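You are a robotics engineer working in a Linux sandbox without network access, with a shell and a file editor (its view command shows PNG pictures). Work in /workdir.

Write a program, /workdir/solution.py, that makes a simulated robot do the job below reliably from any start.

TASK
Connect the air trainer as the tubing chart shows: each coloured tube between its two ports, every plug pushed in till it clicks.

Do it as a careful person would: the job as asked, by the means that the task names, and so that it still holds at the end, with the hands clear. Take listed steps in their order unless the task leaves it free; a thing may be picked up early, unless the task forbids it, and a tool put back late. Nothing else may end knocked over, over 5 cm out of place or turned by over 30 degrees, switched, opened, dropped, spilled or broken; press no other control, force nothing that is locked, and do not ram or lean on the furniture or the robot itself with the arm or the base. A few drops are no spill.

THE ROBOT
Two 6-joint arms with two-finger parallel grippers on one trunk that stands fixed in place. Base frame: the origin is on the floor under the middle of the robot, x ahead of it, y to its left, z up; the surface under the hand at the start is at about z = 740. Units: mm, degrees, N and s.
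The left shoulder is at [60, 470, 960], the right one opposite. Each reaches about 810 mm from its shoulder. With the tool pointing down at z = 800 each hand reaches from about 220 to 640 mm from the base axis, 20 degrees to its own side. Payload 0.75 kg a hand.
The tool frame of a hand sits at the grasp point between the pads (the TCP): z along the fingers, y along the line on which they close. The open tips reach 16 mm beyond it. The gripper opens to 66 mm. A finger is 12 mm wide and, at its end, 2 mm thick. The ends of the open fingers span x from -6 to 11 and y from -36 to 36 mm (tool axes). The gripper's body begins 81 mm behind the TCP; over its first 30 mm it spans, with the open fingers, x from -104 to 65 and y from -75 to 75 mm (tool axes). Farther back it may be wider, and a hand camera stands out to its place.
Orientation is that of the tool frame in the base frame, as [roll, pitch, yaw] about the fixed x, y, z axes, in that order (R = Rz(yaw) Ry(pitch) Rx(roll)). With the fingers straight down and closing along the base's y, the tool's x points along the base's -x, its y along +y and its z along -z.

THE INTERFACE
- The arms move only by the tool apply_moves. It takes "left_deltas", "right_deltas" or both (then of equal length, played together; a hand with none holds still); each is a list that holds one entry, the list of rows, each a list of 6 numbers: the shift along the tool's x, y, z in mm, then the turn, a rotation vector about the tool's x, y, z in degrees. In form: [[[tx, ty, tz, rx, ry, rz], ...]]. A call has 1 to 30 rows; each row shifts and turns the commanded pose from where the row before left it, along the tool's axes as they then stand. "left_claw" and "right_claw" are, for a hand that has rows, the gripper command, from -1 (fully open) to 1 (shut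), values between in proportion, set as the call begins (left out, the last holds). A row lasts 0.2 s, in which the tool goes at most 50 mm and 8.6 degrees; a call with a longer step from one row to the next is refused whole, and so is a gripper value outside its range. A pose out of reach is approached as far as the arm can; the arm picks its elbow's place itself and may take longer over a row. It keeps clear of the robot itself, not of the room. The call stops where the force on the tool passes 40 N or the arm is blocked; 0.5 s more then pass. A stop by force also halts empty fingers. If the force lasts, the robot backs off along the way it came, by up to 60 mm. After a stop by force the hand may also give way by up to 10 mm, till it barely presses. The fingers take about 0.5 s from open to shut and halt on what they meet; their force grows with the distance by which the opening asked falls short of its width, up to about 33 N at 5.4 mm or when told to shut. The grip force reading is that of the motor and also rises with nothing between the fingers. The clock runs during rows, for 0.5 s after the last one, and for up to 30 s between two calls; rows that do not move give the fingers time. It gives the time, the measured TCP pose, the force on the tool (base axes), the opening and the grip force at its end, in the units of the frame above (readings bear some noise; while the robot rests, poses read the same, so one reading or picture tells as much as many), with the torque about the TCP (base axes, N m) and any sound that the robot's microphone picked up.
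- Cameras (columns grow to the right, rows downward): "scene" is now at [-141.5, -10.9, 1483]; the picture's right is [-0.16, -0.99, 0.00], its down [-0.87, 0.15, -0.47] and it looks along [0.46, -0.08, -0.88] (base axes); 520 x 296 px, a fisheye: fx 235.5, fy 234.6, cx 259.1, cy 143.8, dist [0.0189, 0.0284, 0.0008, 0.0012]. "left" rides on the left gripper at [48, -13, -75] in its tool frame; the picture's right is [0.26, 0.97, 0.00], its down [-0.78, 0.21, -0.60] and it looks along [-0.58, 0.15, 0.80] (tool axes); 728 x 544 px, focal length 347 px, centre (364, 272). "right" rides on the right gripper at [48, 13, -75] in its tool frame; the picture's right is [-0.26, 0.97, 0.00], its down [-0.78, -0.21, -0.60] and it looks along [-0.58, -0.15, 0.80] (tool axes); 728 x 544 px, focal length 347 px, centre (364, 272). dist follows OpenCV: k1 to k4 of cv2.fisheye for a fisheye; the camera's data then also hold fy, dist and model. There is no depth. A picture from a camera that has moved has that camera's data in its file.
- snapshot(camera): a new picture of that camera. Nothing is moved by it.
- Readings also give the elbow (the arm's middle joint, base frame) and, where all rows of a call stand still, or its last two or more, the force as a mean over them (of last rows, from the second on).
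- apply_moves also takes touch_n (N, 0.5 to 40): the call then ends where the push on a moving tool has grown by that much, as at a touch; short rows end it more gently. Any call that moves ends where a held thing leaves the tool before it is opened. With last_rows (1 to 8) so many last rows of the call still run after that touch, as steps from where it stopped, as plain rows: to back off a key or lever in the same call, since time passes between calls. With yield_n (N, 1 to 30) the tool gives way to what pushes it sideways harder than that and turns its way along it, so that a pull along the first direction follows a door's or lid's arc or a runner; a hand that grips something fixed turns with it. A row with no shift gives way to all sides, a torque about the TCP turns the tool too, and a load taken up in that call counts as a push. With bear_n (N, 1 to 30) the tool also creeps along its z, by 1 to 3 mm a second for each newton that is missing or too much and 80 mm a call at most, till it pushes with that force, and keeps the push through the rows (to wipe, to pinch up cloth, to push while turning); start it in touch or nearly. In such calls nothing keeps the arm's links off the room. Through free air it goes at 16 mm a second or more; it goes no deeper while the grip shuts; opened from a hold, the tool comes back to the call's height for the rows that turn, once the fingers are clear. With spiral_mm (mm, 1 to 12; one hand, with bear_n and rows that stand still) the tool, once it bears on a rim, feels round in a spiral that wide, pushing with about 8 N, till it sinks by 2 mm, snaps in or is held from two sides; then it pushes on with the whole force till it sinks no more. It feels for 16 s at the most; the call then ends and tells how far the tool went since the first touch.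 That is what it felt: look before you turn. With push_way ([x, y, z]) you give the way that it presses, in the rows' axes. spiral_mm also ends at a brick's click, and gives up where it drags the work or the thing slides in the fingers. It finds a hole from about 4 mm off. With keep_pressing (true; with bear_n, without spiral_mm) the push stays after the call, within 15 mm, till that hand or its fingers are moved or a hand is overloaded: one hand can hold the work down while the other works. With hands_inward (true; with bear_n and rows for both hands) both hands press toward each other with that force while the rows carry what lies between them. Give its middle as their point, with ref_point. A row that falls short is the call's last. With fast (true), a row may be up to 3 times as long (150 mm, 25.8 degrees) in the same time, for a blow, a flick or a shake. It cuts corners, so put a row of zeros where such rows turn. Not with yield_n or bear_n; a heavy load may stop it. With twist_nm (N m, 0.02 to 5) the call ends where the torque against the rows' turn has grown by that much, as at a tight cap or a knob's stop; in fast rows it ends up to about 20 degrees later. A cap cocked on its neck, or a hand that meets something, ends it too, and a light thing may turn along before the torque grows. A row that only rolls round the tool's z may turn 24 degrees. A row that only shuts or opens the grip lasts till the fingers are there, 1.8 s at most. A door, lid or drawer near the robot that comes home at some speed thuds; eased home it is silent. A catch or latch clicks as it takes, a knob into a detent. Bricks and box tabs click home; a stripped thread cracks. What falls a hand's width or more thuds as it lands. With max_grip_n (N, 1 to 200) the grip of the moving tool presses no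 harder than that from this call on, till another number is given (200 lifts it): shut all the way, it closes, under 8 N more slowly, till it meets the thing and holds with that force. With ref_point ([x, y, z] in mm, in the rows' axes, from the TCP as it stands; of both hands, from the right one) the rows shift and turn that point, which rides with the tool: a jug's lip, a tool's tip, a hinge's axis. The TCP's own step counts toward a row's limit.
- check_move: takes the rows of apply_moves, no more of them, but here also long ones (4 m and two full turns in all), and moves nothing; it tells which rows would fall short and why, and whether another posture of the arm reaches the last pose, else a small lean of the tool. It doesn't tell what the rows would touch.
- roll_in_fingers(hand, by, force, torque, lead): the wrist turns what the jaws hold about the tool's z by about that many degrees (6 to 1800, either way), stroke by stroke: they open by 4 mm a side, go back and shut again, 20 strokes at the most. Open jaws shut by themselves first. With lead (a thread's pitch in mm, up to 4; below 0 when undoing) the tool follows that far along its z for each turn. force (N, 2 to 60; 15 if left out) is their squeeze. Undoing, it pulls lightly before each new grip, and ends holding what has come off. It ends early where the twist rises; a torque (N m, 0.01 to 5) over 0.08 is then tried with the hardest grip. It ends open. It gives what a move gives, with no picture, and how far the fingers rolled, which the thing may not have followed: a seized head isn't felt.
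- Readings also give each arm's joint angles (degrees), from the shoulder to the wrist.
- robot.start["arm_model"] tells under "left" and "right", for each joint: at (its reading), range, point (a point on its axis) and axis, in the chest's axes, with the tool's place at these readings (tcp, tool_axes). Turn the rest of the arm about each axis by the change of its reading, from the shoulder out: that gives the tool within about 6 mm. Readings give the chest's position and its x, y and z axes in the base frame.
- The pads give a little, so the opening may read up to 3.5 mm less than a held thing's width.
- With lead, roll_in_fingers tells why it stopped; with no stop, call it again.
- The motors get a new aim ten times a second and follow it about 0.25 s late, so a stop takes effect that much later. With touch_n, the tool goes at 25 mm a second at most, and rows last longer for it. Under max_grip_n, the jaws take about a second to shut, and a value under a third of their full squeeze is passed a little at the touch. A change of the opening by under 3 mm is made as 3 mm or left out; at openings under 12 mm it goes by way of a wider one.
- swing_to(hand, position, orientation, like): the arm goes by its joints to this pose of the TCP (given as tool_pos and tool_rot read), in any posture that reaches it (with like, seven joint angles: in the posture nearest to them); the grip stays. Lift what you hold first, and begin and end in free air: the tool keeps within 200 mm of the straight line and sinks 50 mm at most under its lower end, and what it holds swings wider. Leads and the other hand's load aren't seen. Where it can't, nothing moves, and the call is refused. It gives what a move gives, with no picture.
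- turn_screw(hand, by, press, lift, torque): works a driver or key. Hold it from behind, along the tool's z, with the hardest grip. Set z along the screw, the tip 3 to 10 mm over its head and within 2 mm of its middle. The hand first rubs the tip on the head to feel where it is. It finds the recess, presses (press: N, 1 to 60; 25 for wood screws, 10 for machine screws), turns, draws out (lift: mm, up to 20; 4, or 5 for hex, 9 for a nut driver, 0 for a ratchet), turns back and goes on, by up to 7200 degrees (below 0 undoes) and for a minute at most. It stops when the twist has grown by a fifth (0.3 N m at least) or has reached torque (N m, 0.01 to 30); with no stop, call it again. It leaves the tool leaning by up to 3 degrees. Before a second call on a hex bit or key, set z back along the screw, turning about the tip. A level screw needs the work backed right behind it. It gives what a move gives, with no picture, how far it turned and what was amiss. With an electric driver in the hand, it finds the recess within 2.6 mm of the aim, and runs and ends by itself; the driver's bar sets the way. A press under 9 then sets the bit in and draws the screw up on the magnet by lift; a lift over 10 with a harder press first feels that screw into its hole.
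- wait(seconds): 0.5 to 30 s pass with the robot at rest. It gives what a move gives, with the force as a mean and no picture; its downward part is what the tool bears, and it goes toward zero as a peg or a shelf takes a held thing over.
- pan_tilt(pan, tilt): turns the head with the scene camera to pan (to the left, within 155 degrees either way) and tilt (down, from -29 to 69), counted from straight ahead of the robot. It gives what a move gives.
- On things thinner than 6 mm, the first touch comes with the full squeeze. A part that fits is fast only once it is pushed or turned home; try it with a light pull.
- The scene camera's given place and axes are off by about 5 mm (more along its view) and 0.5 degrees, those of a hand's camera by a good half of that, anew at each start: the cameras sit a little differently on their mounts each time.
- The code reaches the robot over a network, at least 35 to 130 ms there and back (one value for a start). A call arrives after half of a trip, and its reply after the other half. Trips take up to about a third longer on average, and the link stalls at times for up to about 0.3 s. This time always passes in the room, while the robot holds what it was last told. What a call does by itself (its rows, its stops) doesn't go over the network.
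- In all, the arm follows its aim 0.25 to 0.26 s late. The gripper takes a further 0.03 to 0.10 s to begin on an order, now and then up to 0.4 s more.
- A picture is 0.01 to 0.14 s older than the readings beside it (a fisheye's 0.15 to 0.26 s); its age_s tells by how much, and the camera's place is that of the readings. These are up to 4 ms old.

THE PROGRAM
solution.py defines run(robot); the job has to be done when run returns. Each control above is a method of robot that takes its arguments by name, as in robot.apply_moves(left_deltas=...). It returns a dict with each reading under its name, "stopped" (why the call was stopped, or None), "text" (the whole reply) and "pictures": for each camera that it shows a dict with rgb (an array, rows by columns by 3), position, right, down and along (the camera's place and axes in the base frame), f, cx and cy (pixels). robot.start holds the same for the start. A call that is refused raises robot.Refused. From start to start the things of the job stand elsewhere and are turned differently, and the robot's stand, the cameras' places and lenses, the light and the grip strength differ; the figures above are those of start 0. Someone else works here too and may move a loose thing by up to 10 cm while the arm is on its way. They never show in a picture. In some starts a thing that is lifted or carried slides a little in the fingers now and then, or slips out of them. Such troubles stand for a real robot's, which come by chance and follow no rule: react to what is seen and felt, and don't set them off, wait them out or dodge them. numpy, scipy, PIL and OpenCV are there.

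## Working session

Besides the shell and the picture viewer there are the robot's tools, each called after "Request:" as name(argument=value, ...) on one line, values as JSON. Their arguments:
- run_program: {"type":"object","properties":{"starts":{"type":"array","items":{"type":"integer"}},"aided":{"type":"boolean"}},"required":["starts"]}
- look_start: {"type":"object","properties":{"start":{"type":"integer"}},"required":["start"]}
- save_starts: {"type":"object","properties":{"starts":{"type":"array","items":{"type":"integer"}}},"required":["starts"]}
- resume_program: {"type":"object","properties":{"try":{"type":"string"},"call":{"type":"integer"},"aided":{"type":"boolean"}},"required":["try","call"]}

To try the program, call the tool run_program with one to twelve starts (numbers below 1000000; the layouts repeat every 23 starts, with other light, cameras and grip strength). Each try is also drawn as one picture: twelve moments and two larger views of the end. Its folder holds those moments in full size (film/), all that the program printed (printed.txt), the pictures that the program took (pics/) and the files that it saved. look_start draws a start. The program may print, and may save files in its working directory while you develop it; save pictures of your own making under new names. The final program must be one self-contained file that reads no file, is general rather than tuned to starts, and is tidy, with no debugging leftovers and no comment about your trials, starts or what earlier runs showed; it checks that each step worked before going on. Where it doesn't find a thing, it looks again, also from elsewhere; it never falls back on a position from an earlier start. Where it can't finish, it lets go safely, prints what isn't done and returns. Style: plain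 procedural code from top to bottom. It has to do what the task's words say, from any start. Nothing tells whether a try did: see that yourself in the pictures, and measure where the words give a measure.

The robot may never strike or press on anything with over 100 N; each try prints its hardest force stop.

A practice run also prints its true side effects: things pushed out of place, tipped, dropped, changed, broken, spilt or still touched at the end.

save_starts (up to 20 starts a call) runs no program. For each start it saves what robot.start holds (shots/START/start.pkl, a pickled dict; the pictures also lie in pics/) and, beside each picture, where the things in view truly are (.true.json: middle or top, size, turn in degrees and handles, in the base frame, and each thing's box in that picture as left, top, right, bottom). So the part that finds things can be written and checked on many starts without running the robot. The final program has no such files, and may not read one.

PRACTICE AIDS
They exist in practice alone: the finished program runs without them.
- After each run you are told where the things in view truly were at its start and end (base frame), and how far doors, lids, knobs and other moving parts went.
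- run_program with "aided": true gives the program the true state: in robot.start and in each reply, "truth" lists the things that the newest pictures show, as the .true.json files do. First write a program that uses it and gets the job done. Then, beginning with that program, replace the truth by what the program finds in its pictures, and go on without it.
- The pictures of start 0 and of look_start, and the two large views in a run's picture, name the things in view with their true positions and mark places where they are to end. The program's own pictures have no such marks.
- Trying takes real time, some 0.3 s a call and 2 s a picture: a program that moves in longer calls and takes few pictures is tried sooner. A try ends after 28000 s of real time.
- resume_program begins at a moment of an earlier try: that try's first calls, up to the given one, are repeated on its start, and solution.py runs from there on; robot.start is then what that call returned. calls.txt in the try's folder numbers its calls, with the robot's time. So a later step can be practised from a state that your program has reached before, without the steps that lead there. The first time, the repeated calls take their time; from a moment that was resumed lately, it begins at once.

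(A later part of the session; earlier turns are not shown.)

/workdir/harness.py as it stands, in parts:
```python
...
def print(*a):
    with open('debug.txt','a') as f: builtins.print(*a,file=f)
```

View /workdir/tmp/m.png

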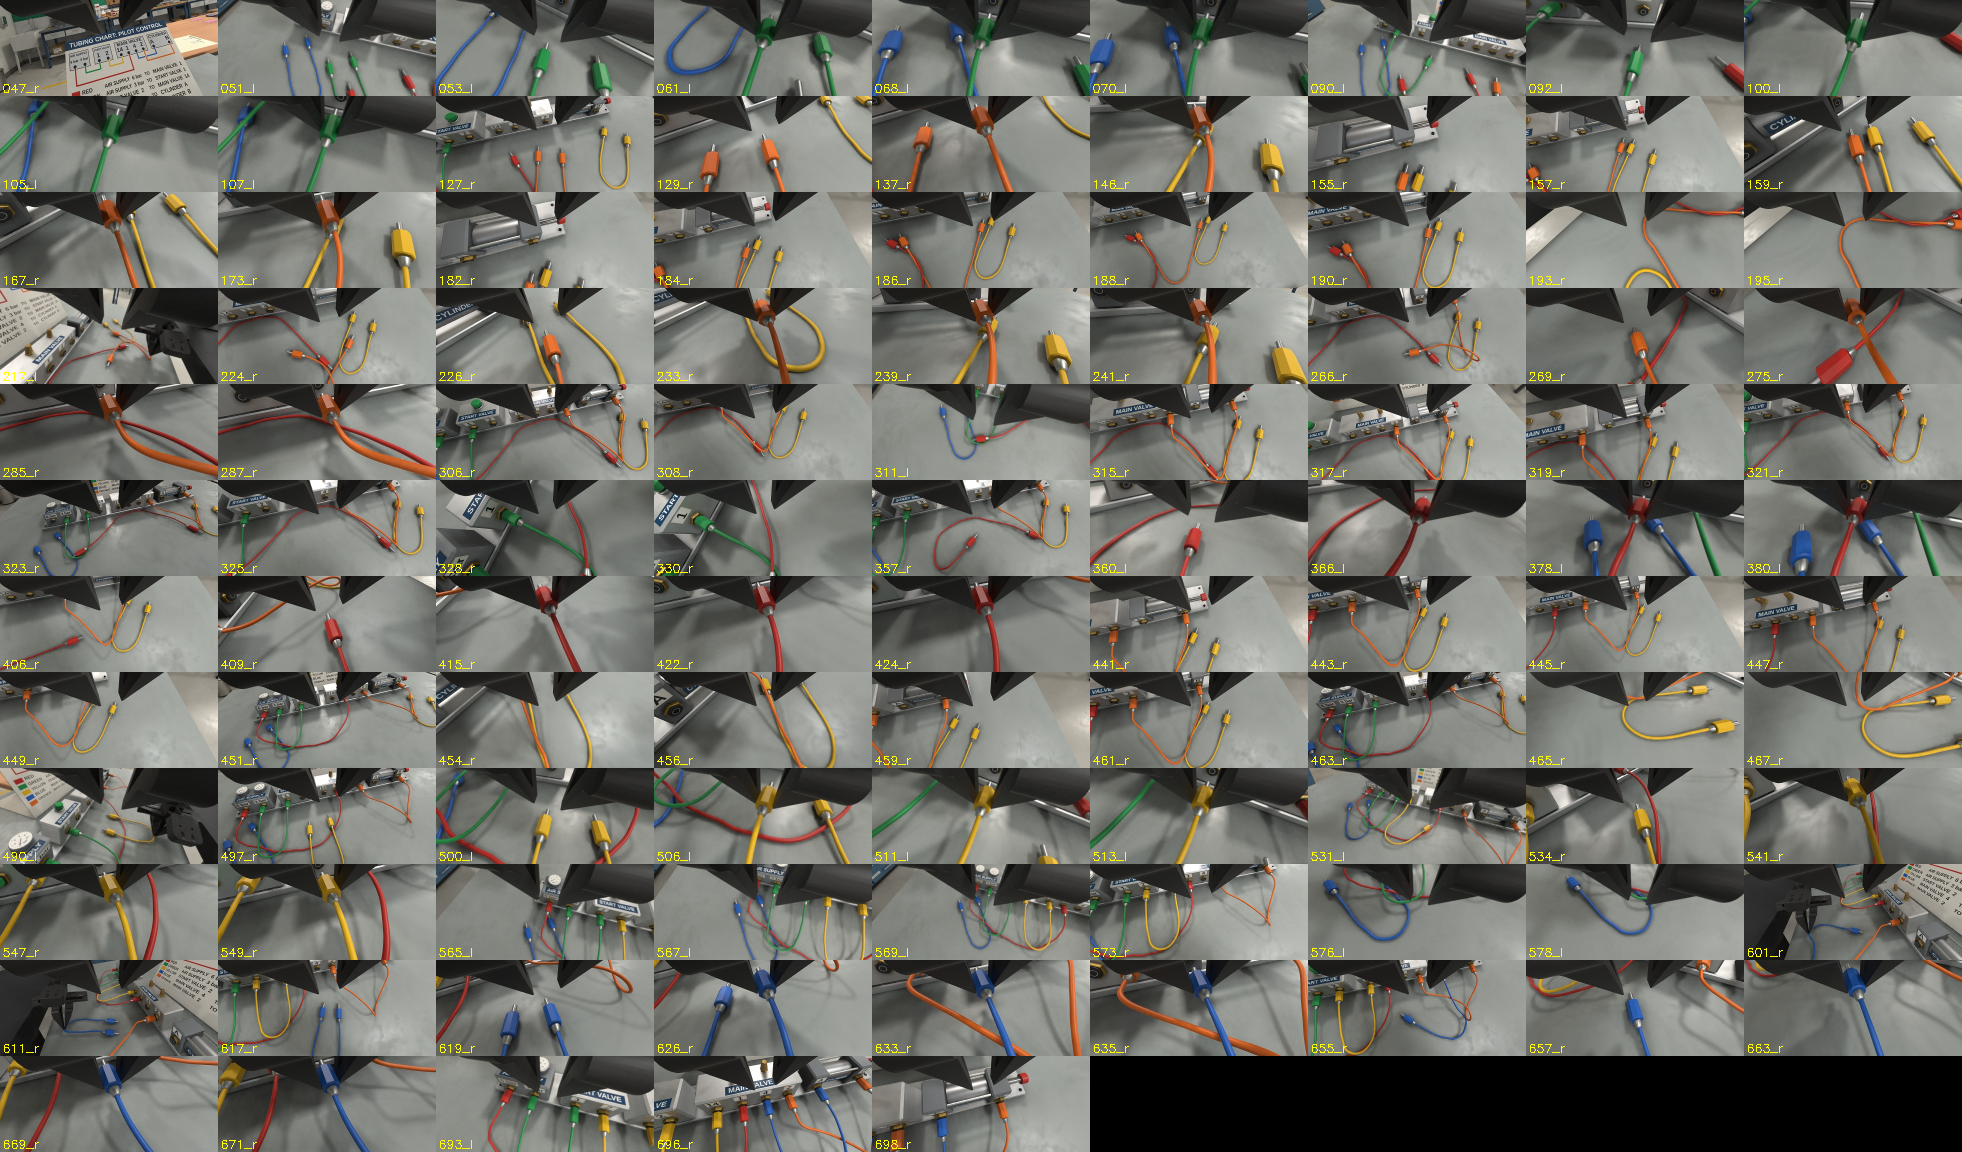

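```bash
cd /workdir && cmp solution.py final_solution.py && echo same && cat tmp/last.py && ls runs | tail -30 && python3 tmp/last.py runs/077_start13[1-6] && cp tmp/m.png tmp/m_a.png && python3 tmp/last.py runs/077_start13[7-9] runs/077_start14[0-2] && cp tmp/m.png tmp/m_b.png
```

```text
same
import sys,glob,cv2,numpy as np
rows=[]
for d in sys.argv[1:]:
    fs=sorted(glob.glob(d+'/pics/*.png'),key=lambda f:int(f.split('/')[-1].split('_')[0]))[-3:]
    ims=[]
    for f in fs:
        im=cv2.imread(f)[::-1,::-1][300:544].copy()
        cv2.putText(im,d[-3:]+' '+f.split('/')[-1],(5,235),0,0.6,(0,255,255),2); ims.append(im)
    rows.append(np.hstack(ims))
cv2.imwrite('tmp/m.png',cv2.resize(np.vstack(rows),None,fx=0.9,fy=0.9,interpolation=cv2.INTER_AREA))
075_start112
075_start113
075_start114
075_start115
075_start116
075_start117
076_start119
076_start120
076_start121
076_start122
076_start123
076_start124
076_start125
076_start126
076_start127
076_start128
076_start129
076_start130
077_start131
077_start132
077_start133
077_start134
077_start135
077_start136
077_start137
077_start138
077_start139
077_start140
077_start141
077_start142
```

View /workdir/tmp/m_a.png

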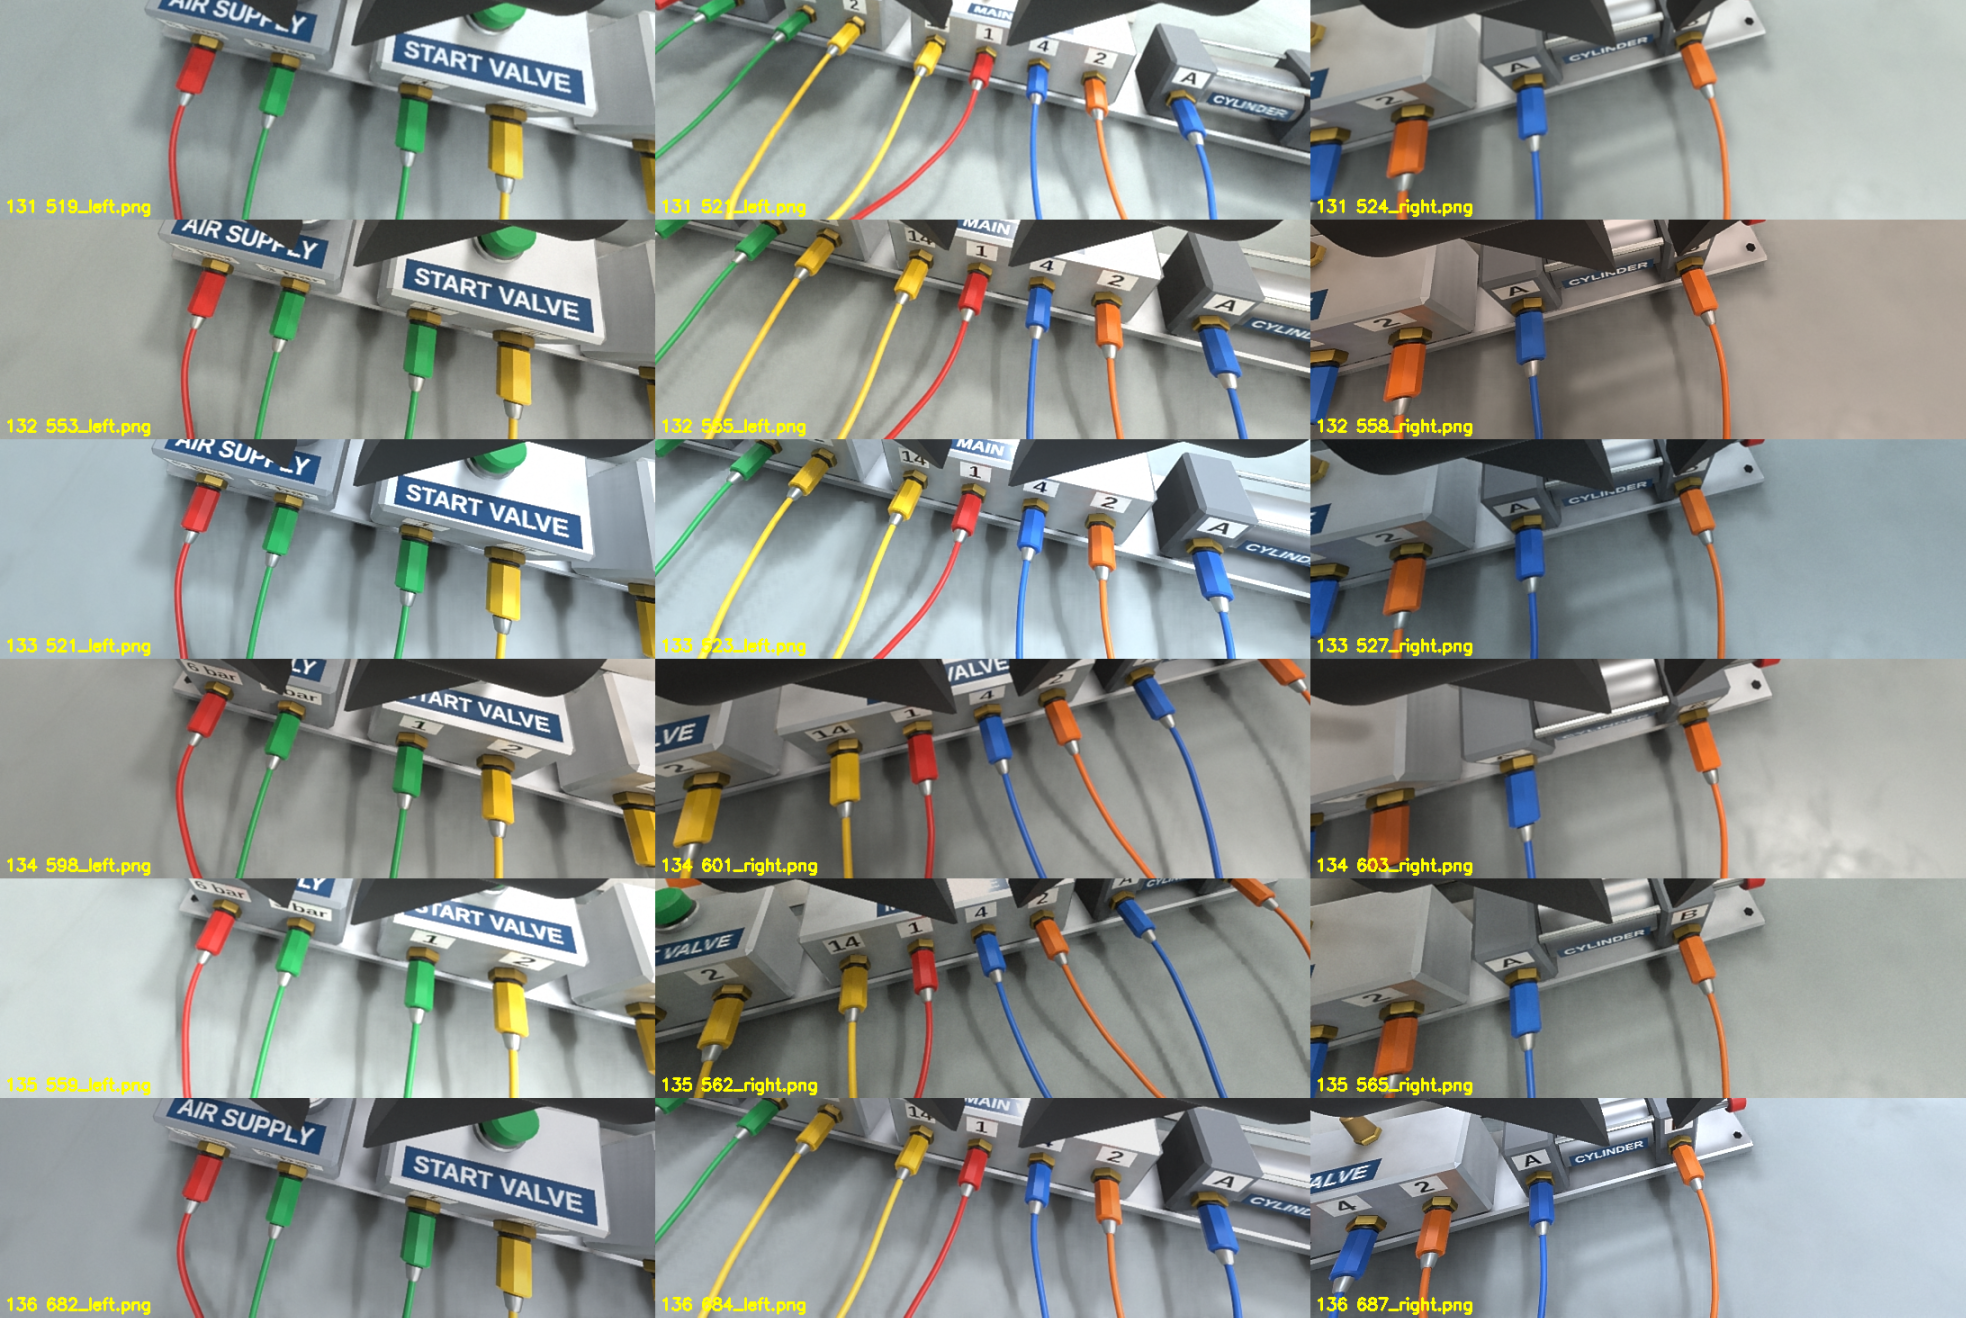

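View /workdir/tmp/m_b.png

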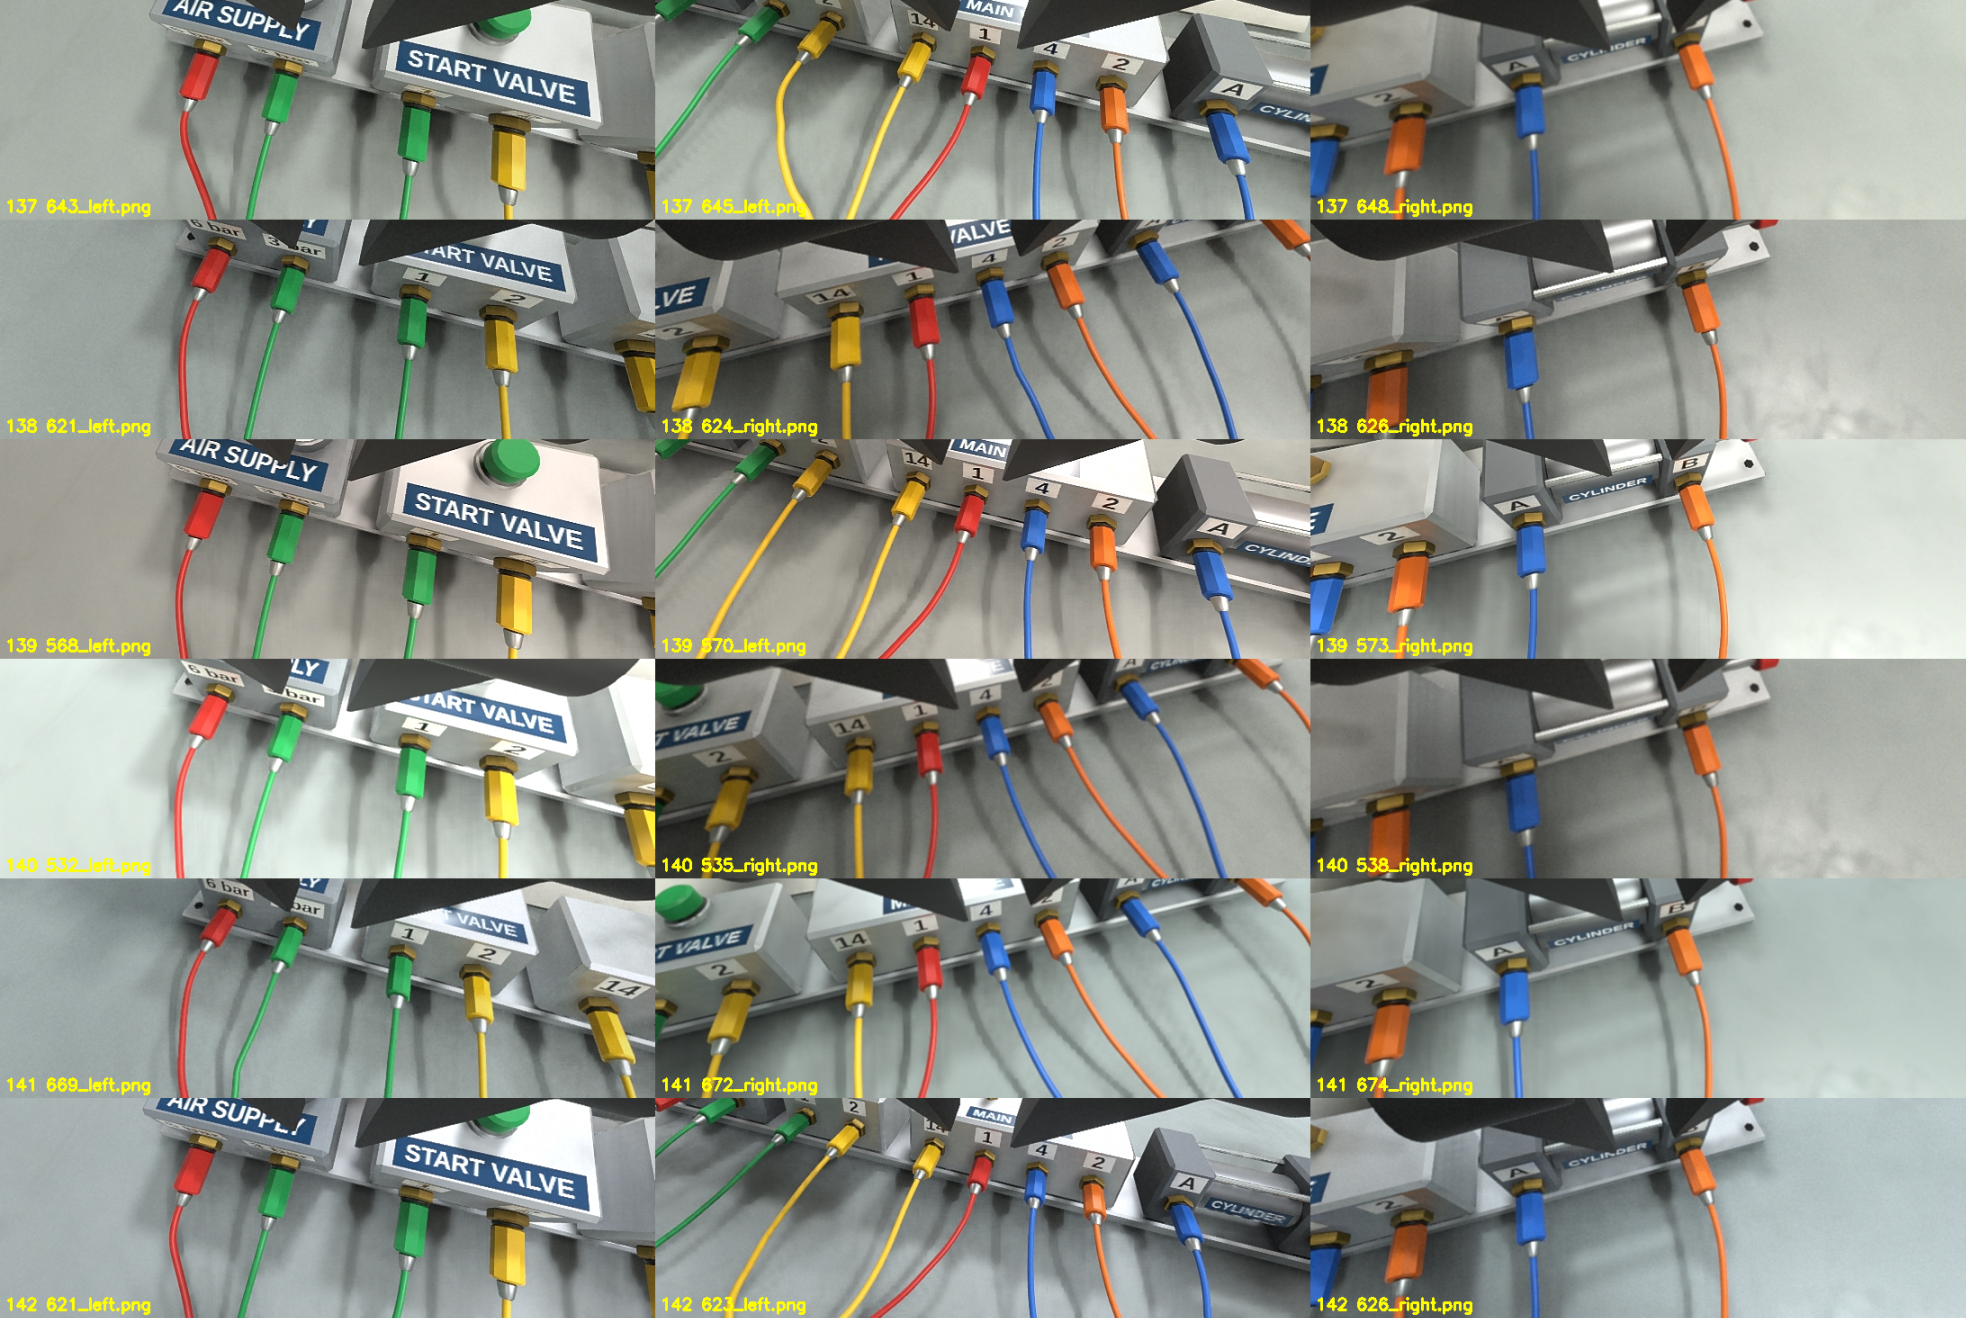

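```bash
cd /workdir && ls runs/077_start136 && head -c 1500 runs/077_start136/calls.txt && echo ... && sed -n 200,215p runs/077_start136/calls.txt | cut -c1-400 && cat runs/077_start136/printed.txt | head -30 && cat tmp/sheet.py
```

```text
calls.txt
film
film.png
pics
printed.txt
solution.py
1 3.8 s apply_moves
2 5.5 s apply_moves
3 5.6 s snapshot
4 7.2 s apply_moves
5 7.2 s snapshot
6 9.7 s apply_moves
7 9.7 s snapshot
8 12.1 s apply_moves
9 12.1 s snapshot
10 13.9 s apply_moves
11 14.0 s snapshot
12 15.8 s apply_moves
13 15.8 s snapshot
14 16.8 s apply_moves
15 18.4 s apply_moves
16 18.4 s snapshot
17 20.2 s apply_moves
18 20.3 s snapshot
19 21.3 s apply_moves
20 23.0 s apply_moves
21 24.5 s apply_moves
22 24.6 s snapshot
23 26.1 s apply_moves
24 26.2 s snapshot
25 28.6 s apply_moves
26 28.7 s snapshot
27 30.8 s apply_moves
28 30.8 s snapshot
29 32.7 s apply_moves
30 32.8 s snapshot
31 34.6 s apply_moves
32 34.6 s snapshot
33 35.6 s apply_moves
34 36.9 s apply_moves
35 36.9 s snapshot
36 38.3 s apply_moves
37 38.4 s snapshot
38 39.4 s apply_moves
39 41.9 s apply_moves
40 45.1 s apply_moves
41 45.1 s snapshot
42 47.5 s apply_moves
43 47.6 s snapshot
44 49.5 s apply_moves
45 49.5 s snapshot
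46 52.6 s apply_moves
47 52.6 s snapshot
48 55.8 s apply_moves
49 55.9 s snapshot
50 57.2 s apply_moves
51 58.2 s apply_moves
52 58.9 s apply_moves
53 59.7 s apply_moves
54 60.5 s apply_moves
55 61.4 s apply_moves
56 63.0 s apply_moves
57 63.0 s snapshot
58 64.3 s apply_moves
59 65.2 s apply_moves
60 66.2 s apply_moves
61 67.2 s apply_moves
62 68.1 s apply_moves
63 69.3 s apply_moves
64 69.3 s snapshot
65 70.3 s apply_moves
66 70.6 s snapshot
67 71.7 s apply_moves
68 72.4 s apply_moves
69 73.2 s apply_moves
70 74.0 s apply_moves
71 74.8 s apply_moves
72 78.1 s apply_moves
73 8...
200 235.9 s apply_moves
201 237.5 s apply_moves
202 237.5 s snapshot
203 238.6 s apply_moves
204 240.0 s apply_moves
205 241.3 s apply_moves
206 242.7 s apply_moves
207 242.7 s snapshot
208 243.8 s apply_moves
209 243.8 s snapshot
210 244.9 s apply_moves
211 245.7 s apply_moves
212 246.4 s apply_moves
213 247.2 s apply_moves
214 247.9 s apply_moves
215 251.3 s apply_moves
All five tubes are connected.
import sys,glob,cv2,numpy as np
d=sys.argv[1]; a,b=int(sys.argv[2]),int(sys.argv[3])
fs=sorted(glob.glob(d+'/pics/*.png'),key=lambda f:int(f.split('/')[-1].split('_')[0]))[a:b]
ims=[]
for f in fs:
    im=cv2.resize(cv2.imread(f)[::-1,::-1][224:544],None,fx=0.3,fy=0.3,interpolation=cv2.INTER_AREA)
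    cv2.putText(im,f.split('/')[-1][:5],(2,92),0,0.4,(0,255,255),1); ims.append(im)
while len(ims)%9: ims.append(ims[0]*0)
cv2.imwrite('tmp/m.png',np.vstack([np.hstack(ims[i:i+9]) for i in range(0,len(ims),9)]))
```

```bash
cd /workdir && for d in runs/076_* runs/077_*; do echo "$d calls=$(wc -l < $d/calls.txt) $(grep -ciE 'slip|left the|leaves|thud|drop|slid' $d/calls.txt) $(tr '\n' ' ' < $d/printed.txt | cut -c1-150)"; done; grep -n "^def " solution.py
```

```text
runs/076_start119 calls=540 0 All five tubes are connected. 
runs/076_start120 calls=495 0 All five tubes are connected. 
runs/076_start121 calls=645 0 All five tubes are connected. 
runs/076_start122 calls=529 0 All five tubes are connected. 
runs/076_start123 calls=521 0 All five tubes are connected. 
runs/076_start124 calls=491 0 All five tubes are connected. 
runs/076_start125 calls=490 0 All five tubes are connected. 
runs/076_start126 calls=481 0 All five tubes are connected. 
runs/076_start127 calls=487 0 All five tubes are connected. 
runs/076_start128 calls=572 0 All five tubes are connected. 
runs/076_start129 calls=484 0 All five tubes are connected. 
runs/076_start130 calls=472 0 All five tubes are connected. 
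runs/077_start131 calls=476 0 All five tubes are connected. 
runs/077_start132 calls=509 0 All five tubes are connected. 
runs/077_start133 calls=480 0 All five tubes are connected. 
runs/077_start134 calls=552 0 All five tubes are connected. 
runs/077_start135 calls=516 0 All five tubes are connected. 
runs/077_start136 calls=634 0 All five tubes are connected. 
runs/077_start137 calls=596 0 All five tubes are connected. 
runs/077_start138 calls=576 0 All five tubes are connected. 
runs/077_start139 calls=524 0 All five tubes are connected. 
runs/077_start140 calls=489 0 All five tubes are connected. 
runs/077_start141 calls=622 0 All five tubes are connected. 
runs/077_start142 calls=574 0 All five tubes are connected. 
76:def turn(*vector):
81:def turn_vector(rotation):
85:def compose(first, second):
89:def invert(pose):
93:def nudge(pose, step):
98:def difference(pose, other):
103:def shifted(pose, x=0.0, y=0.0, z=0.0):
107:def place(pose, points):
111:def square_up(matrix):
116:def tool_turn(heading, tilt, roll=0.0):
121:def heading_of(pose):
125:def wrap(angle):
131:def chain(arm, angles):
143:def twists(axes, points, position):
148:def solve_joints(arm, pose, angles):
162:def base_error(arm, errors):
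168:def true_tool(job, hand, angles):
173:def posture(job, hand, pose):
192:def strain(job, hand, pose):
203:def joints_for(job, hand, pose):
212:def true_camera(job, errors, view):
226:def read_tool(reply, hand):
231:def read_camera(picture):
236:def describe_arm(start, hand):
254:def take_readings(job, reply):
264:def tool_pose(job, hand):
268:def rows_between(arm, start, end, stride):
281:def send_aims(job, hand, aims, stride=40.0, opening=None):
301:def move(job, hand, *poses, stride=40.0, opening=None, free=True):
321:def set_fingers(job, hand, opening):
325:def side_of(hand):
329:def other_hand(hand):
333:def rise(job, hand, height):
343:def park(job, hand):
351:def travel(job, hand, *poses, opening=None):
366:def make_view(job, hand, picture):
377:def snapshot(job, hand):
381:def project(lens, camera, points):
386:def pixel_slope(lens, camera, points):
392:def hit_plane(view, pixels, point, normal):
400:def sample(image, pixels, outside=0.0):
405:def plane_grid(across, up):
410:def outline(pixels, spacing):
427:def in_hull(corners, pixels, margin):
434:def finger_corners(opening, side, length=28.0):
445:def measure_mount(job, hand, views):
473:def trainer_pose(errors):
478:def port_points(errors):
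482:def ring_match(image, radius):
494:def find_rings(view, pose, half_width, half_height, scales, least=0.72):
510:def predict_rings(job, errors, view, ports):
524:def fit_errors(job, sightings, errors, rounds):
542:def make_sighting(view, ports, pixels):
547:def name_rings(job, view, pixels):
578:def find_trainer(job, view):
586:def follow_rings(job, view):
613:def look(job, hand):
621:def chart_pose(job):
626:def diagram_dots(job, view):
644:def read_diagram(job, view):
657:def ports_of(job, colour):
661:def open_ports(job, colour):
665:def side_of_port(job, port):
671:def octagons(*sections):
688:def colour_layers(view, colour):
708:def colour_share(view, colour, points):
713:def colour_edges(view, colour, pixels, normals, reach):
727:def visible_outline(job, view, plug, held):
742:def fit_plug(job, view, colour, guess, doubt, reaches=(8, 6, 4, 3, 3), held=False):
764:def overlap(view, colour, plug):
776:def tube_behind(view, colour, plug):
783:def table_height(job):
787:def at_port(job, port, depth, roll):
793:def seated_plugs(job, colour):
797:def plug_seeds(job, view, colour):
813:def find_plugs(job, view, colour):
840:def trace_tube(job, view, colour, plug, height, length):
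860:def locate_stretch(job, views, colour, stretch):
871:def other_tubes(view, colour, points):
878:def cover(view, colour, plug):
884:def under_own_tube(view, colour, plug):
891:def crossings(view, colour, path):
897:def clutter(view, colour, point, depth, width):
906:def get_bearings(job):
934:def easiest_look(job, choices):
943:def read_chart(job):
958:def overlook(job, point, height):
971:def look_across(job, hand, point):
983:def note_view(job, view):
996:def find_loose(job, colour):
1021:def new_job(robot):
1033:def grip_for(tilt):
1039:def tilt_of(grip):
1043:def level(plug):
1047:def hand_points():
1058:def trunk_gap(job, hand, tool):
1068:def pose_cost(job, hand, tool):
1078:def meets_plug(job, tool):
1085:def holding_cost(job, hand, plug, grip):
1090:def taking_cost(job, hand, plug, grip):
1094:def pinching_cost(job, hand, tool):
1098:def wrist_turn(job, hand, first, last):
1108:def unwound(job, heading, port):
1113:def best_roll(job, hand, port, grip):
1125:def known_covered(job, plug):
1129:def direct_ways(job, plug, port):
1141:def pair_up(job, colour, plugs):
1151:def lies_badly(job, colour, pairs):
1165:def pinch_pose(job, hand, point, heading, height, best_tilt=0.0, leeway=20.0):
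1179:def carrying_pose(job, pinch, point, share):
1187:def place_cost(job, colour, view, path, step):
1197:def pinches_at(job, path, step, cost):
1209:def lifting_pinches(job, colour, view, path, port, last_crossing):
1232:def nearest_laid(job):
1237:def laying_points(job, pinch, landing, port):
1246:def landings(job, colour, pinch, port):
1270:def holds_something(job, hand):
1274:def reach_down(job, hand, tool):
1285:def haul(job, hand, poses):
1300:def let_go(job, hand):
1309:def lay_down(job, hand, tool):
1314:def set_aside(job, hand):
1330:def tracings(job, colour, plug, height, length):
1338:def plan_shift(job, colour, plug, port, dearest):
1358:def pinch_tube(job, colour, pinch):
1384:def fingertips(job, hand):
1389:def pinching_poses(job, pinch, way):
1395:def ends_lie_ahead(job, hand, colour):
1407:def lay_out(job, colour, pinch, points):
1423:def shift_tube(job, colour, plug, port, dearest=np.inf):
1452:def drags_at(job, path, step, cost, goal):
1461:def drag_tube(job, colour, drags):
1478:def draw_clear(job, colour, plug):
1490:def draw_out(job, colour):
1506:def holds_plug(job, hand):
1510:def measure_grip(job, hand, colour, view, grip):
1523:def side_step(job, view, colour, plug):
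1534:def sight_plug(job, hand, colour, plug, grip):
1559:def pick_up(job, hand, colour, plug, grip, deeper=0.0):
1595:def carry(job, hand, goal, grip):
1607:def tip_offset(job, hand, port, grip):
1613:def pushing_aim(job, hand, plug, grip, force):
1624:def sight_port(job, hand, colour, port, grip, roll):
1636:def find_mouth(job, hand, port, grip, roll):
1653:def push_home(job, hand, port, grip, roll):
1684:def draw_back(job, hand, port, grip, roll):
1694:def plug_in(job, hand, colour, port, grip, roll):
1708:def connect(job, colour, plug, port, hand, tilt):
1727:def free_tube(job, colour, pairs):
1736:def advance(job, colour):
1757:def plug_depth(job, view, port):
1771:def see_depths(job, ports, height, aside):
1783:def push_again(job, port, depth):
1804:def check_ports(job, ports):
1824:def clear_hands(job):
1832:def attempt(job, step, *details):
1842:def missing(job):
1846:def connect_all(job):
1859:def run(robot):
```

```bash
cd /workdir && for s in 136 137 138 141 142 134; do python3 tmp/sheet.py runs/077_start$s 19 200; cp tmp/m.png tmp/s_$s.png; done; python3 tmp/sheet.py runs/076_start128 19 200; cp tmp/m.png tmp/s_128.png; python3 -c "
from PIL import Image
for s in (136,137,138,141,142,134,128): print(s, Image.open(f'tmp/s_{s}.png').size)"; sed -n 1266,1460p solution.py
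```

```text
136 (1962, 1152)
137 (1962, 1056)
138 (1962, 960)
141 (1962, 1056)
142 (1962, 960)
134 (1962, 960)
128 (1962, 1056)


# ---------------------------------------------------------------- taking, carrying and letting go

def holds_something(job, hand):
    return job[hand]["opening"] > 1.0


def reach_down(job, hand, tool):
    """Lower the open fingers to this pose, with care on the last stretch, and shut them."""
    move(job, hand, shifted(tool, z=30), shifted(tool, z=18), stride=15.0)
    for height in (7, 1, 0, 0):
        move(job, hand, shifted(tool, z=height), stride=10.0, free=height > 1)
        miss = difference(tool_pose(job, hand), tool)
        if height < 2 and miss[2] < 1.0 and np.linalg.norm(miss[:2]) < 2.5:
            break
    set_fingers(job, hand, 0)


def haul(job, hand, poses):
    """Carry what is in the fingers through these poses, and back again if it snags. Tells whether it got there."""
    arm, passed = job[hand], [tool_pose(job, hand)]
    for pose in poses:
        through = move(job, hand, pose, stride=20.0)
        if not holds_something(job, hand):
            return False
        lag, force = np.linalg.norm(tool_pose(job, hand)[0] - pose[0]), np.linalg.norm(arm["force"])
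        if not through or force > (10 if lag > 8 else 16):
            move(job, hand, *passed[::-1], stride=20.0, free=False)
            return False
        passed.append(pose)
    return True


def let_go(job, hand):
    """Open the fingers a little and draw them away."""
    set_fingers(job, hand, max(job[hand]["opening"], 7) + 11)
    job[hand]["load"] = None
    tool = tool_pose(job, hand)
    back = -tool[1][:, 2] * [1, 1, 0]
    move(job, hand, shifted(tool, *(15 * UP + 15 * back)), shifted(tool, *(45 * UP + 25 * back)), stride=15.0)


def lay_down(job, hand, tool):
    move(job, hand, shifted(tool, z=2), stride=12.0, free=False)
    let_go(job, hand)


def set_aside(job, hand):
    """Lay down whatever is in the fingers near where it is, clear of the ports."""
    colour, job[hand]["load"] = job[hand]["load"], None
    tool = tool_pose(job, hand)
    if holds_something(job, hand):
        tool = shifted(tool, x=min(0.0, trainer_pose(job["errors"])[0][0] - 85 - tool[0][0]))
        low = shifted(tool, z=table_height(job) + 5 - place(tool, FINGERTIPS)[:, 2].min())
        for pose, stride in ((tool, 15.0), (shifted(low, z=10), 15.0), (low, 8.0)):
            if posture(job, hand, pose) is not None:
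                move(job, hand, pose, stride=stride, free=False)
    let_go(job, hand)
    job["hints"][colour].insert(0, tool[0])


# ---------------------------------------------------------------- shifting a tube

def tracings(job, colour, plug, height, length):
    """Look at a plug's tube from one place after another, and give each view with the tube as traced in it."""
    for back, aside, distance in TRACING_VIEWS:
        view = overlook(job, place(plug, [-back, aside, 0]), distance)
        if view is not None:
            yield view, trace_tube(job, view, colour, plug, height, length)


def plan_shift(job, colour, plug, port, dearest):
    """Look at a tube and at where it should go. Returns the pinch and the landing, or None."""
    plans, last_crossing = [], 0
    for view, path in tracings(job, colour, plug, TUBE_RADIUS, 184):
        last_crossing = max([last_crossing, *crossings(view, colour, path)])
        for pinch in lifting_pinches(job, colour, view, path, port, last_crossing):
            places = landings(job, colour, pinch, port) if pinch["cost"] < dearest else None
            plans += [(pinch, places)] if places else []
        if any(pinch["cost"] < 12 for pinch, _ in plans):
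            break
    if not plans:
        return None
    pinch, places = min(plans, key=lambda plan: plan[0]["cost"] + plan[1][0][0])
    view = overlook(job, places[0][1] - [30, 0, 0], 300.0)
    if view is not None:
        places = [(cost + 60 * clutter(view, colour, landing - [30, 0, 0], 30, 55 if pinch["whole"] else 25), landing)
                  for cost, landing in places]
    return pinch, min(places, key=lambda each: each[0])[1]


def pinch_tube(job, colour, pinch):
    """Look at the chosen place on a tube from both sides, and pinch it. Tells whether it is held."""
    hand, tool = pinch["hand"], pinch["tool"]
    aside = 20 * pinch["stretch"][0][1][:, 1]
    above = shifted(tool, x=max(0.0, abs(aside[0]) + 8 - trunk_gap(job, hand, tool)), z=75)
    job["failures"].append((colour, pinch["step"] // 5))
    travel(job, hand, shifted(above, *(25 * UP + aside)), shifted(above, *aside), opening=18)
    views = [look(job, hand)]
    move(job, hand, shifted(above, *-aside), stride=20.0)
    views.append(look(job, hand))
    found = locate_stretch(job, views, colour, pinch["stretch"])
    if found is None:
        return False
    shift, height = found
    tool = shifted(tool, *shift[:2], height - 7 if height > 12 else 0.0)
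    if pinching_cost(job, hand, tool) == np.inf:
        return False
    move(job, hand, shifted(tool, z=45), stride=20.0)
    reach_down(job, hand, tool)
    if holds_something(job, hand) and job[hand]["opening"] < 6.5:
        job[hand]["load"] = colour
        return True
    let_go(job, hand)
    return False


def fingertips(job, hand):
    """Where a hand's fingertips are, as (x, y, height over the table)."""
    return place(tool_pose(job, hand), FINGERTIPS).mean(axis=0) - table_height(job) * UP


def pinching_poses(job, pinch, way):
    """The poses that take a pinch along a way of (fingertips' place, share of its turn), as far as in reach."""
    poses = [carrying_pose(job, pinch, point, share)[1] for point, share in way]
    return [pose for pose in poses if pose is not None]


def ends_lie_ahead(job, hand, colour):
    """Whether the other hand sees both ends of a tube run forwards from the fingers that hold it low over the table."""
    under = np.r_[fingertips(job, hand)[:2], table_height(job)]
    view = look_across(job, other_hand(hand), under + [120, 0, 0])
    if view is None:
        return True
    lines = [[(x, y, TUBE_RADIUS) for y in range(-140, 141, 2)] for x in range(40, 121, 5)]
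    shown = colour_share(view, colour, under + lines) > 0.4
    strands = np.sum(shown[:, 1:] & ~shown[:, :-1], axis=1)
    return np.mean(strands > 1) > 0.3


def lay_out(job, colour, pinch, points):
    """Let a hanging tube stop swinging and draw it flat through these points, briskly so that its plugs trail.

    An end that falls backwards would pull a loose tube off the table, so it is then lifted and laid again."""
    hand, poses = pinch["hand"], pinching_poses(job, pinch, [(point, 1.0) for point in points])
    for tries_left in (2, 1, 0):
        take_readings(job, job["robot"].wait(seconds=6))
        for part, stride in ((poses[:2], 12.0), (poses[2:-1], 40.0 if pinch["whole"] else 12.0), (poses[-1:], 12.0)):
            if holds_something(job, hand):
                move(job, hand, *part, stride=stride, free=False)
        if not (tries_left and pinch["whole"] and holds_something(job, hand)) or ends_lie_ahead(job, hand, colour):
            break
        park(job, other_hand(hand))
        move(job, hand, *poses[::-1], stride=12.0, free=False)


def shift_tube(job, colour, plug, port, dearest=np.inf):
    """Lift a tube till its plug hangs free, and lay it out with the plug pointing at the trainer.

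    It goes as near to the port as the hand reaches. Tells whether there was a way to try that."""
    plan = plan_shift(job, colour, plug, port, dearest)
    if plan is None:
        return False
    job["tries"][colour].append("shifted")
    pinch, landing = plan
    hand = pinch["hand"]
    if not pinch_tube(job, colour, pinch):
        return True
    laying = laying_points(job, pinch, landing, port)
    low, top = fingertips(job, hand) + 33 * UP, laying[0]
    high = low if seated_plugs(job, colour) else np.array([max(low[0], 290.0), low[1], max(low[2], top[2])])
    shares = np.linspace(0, 1, 2 + int(np.linalg.norm(top - high) / 80 + abs(pinch["turned"]) / 60))
    way = [(point, 0.0) for point in np.linspace(low, high, 1 + int((high[2] - low[2]) / 55), endpoint=False)]
    way += [(high + share * (top - high), share) for share in shares]
    job["plugs"][colour] = []
    if haul(job, hand, pinching_poses(job, pinch, way)):
        lay_out(job, colour, pinch, laying)
        job["hints"][colour].insert(0, landing - [40, 0, 0])
        job["failures"].pop()
    else:
        job["hints"][colour].insert(0, fingertips(job, hand))
    let_go(job, hand)
    return True


def drags_at(job, path, step, cost, goal):
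    """The ways to pinch a traced tube at this step and drag that place low over the table to a goal."""
    goal = np.array([max(goal[0], nearest_laid(job)), goal[1], 15.0])
    drags = [dict(pinch, goal=goal, turned=0.0) for pinch in pinches_at(job, path, step, cost)]
    for drag in drags:
        drag["cost"] += carrying_pose(job, drag, goal, 0.0)[0]
    return [drag for drag in drags if drag["cost"] < np.inf]
```

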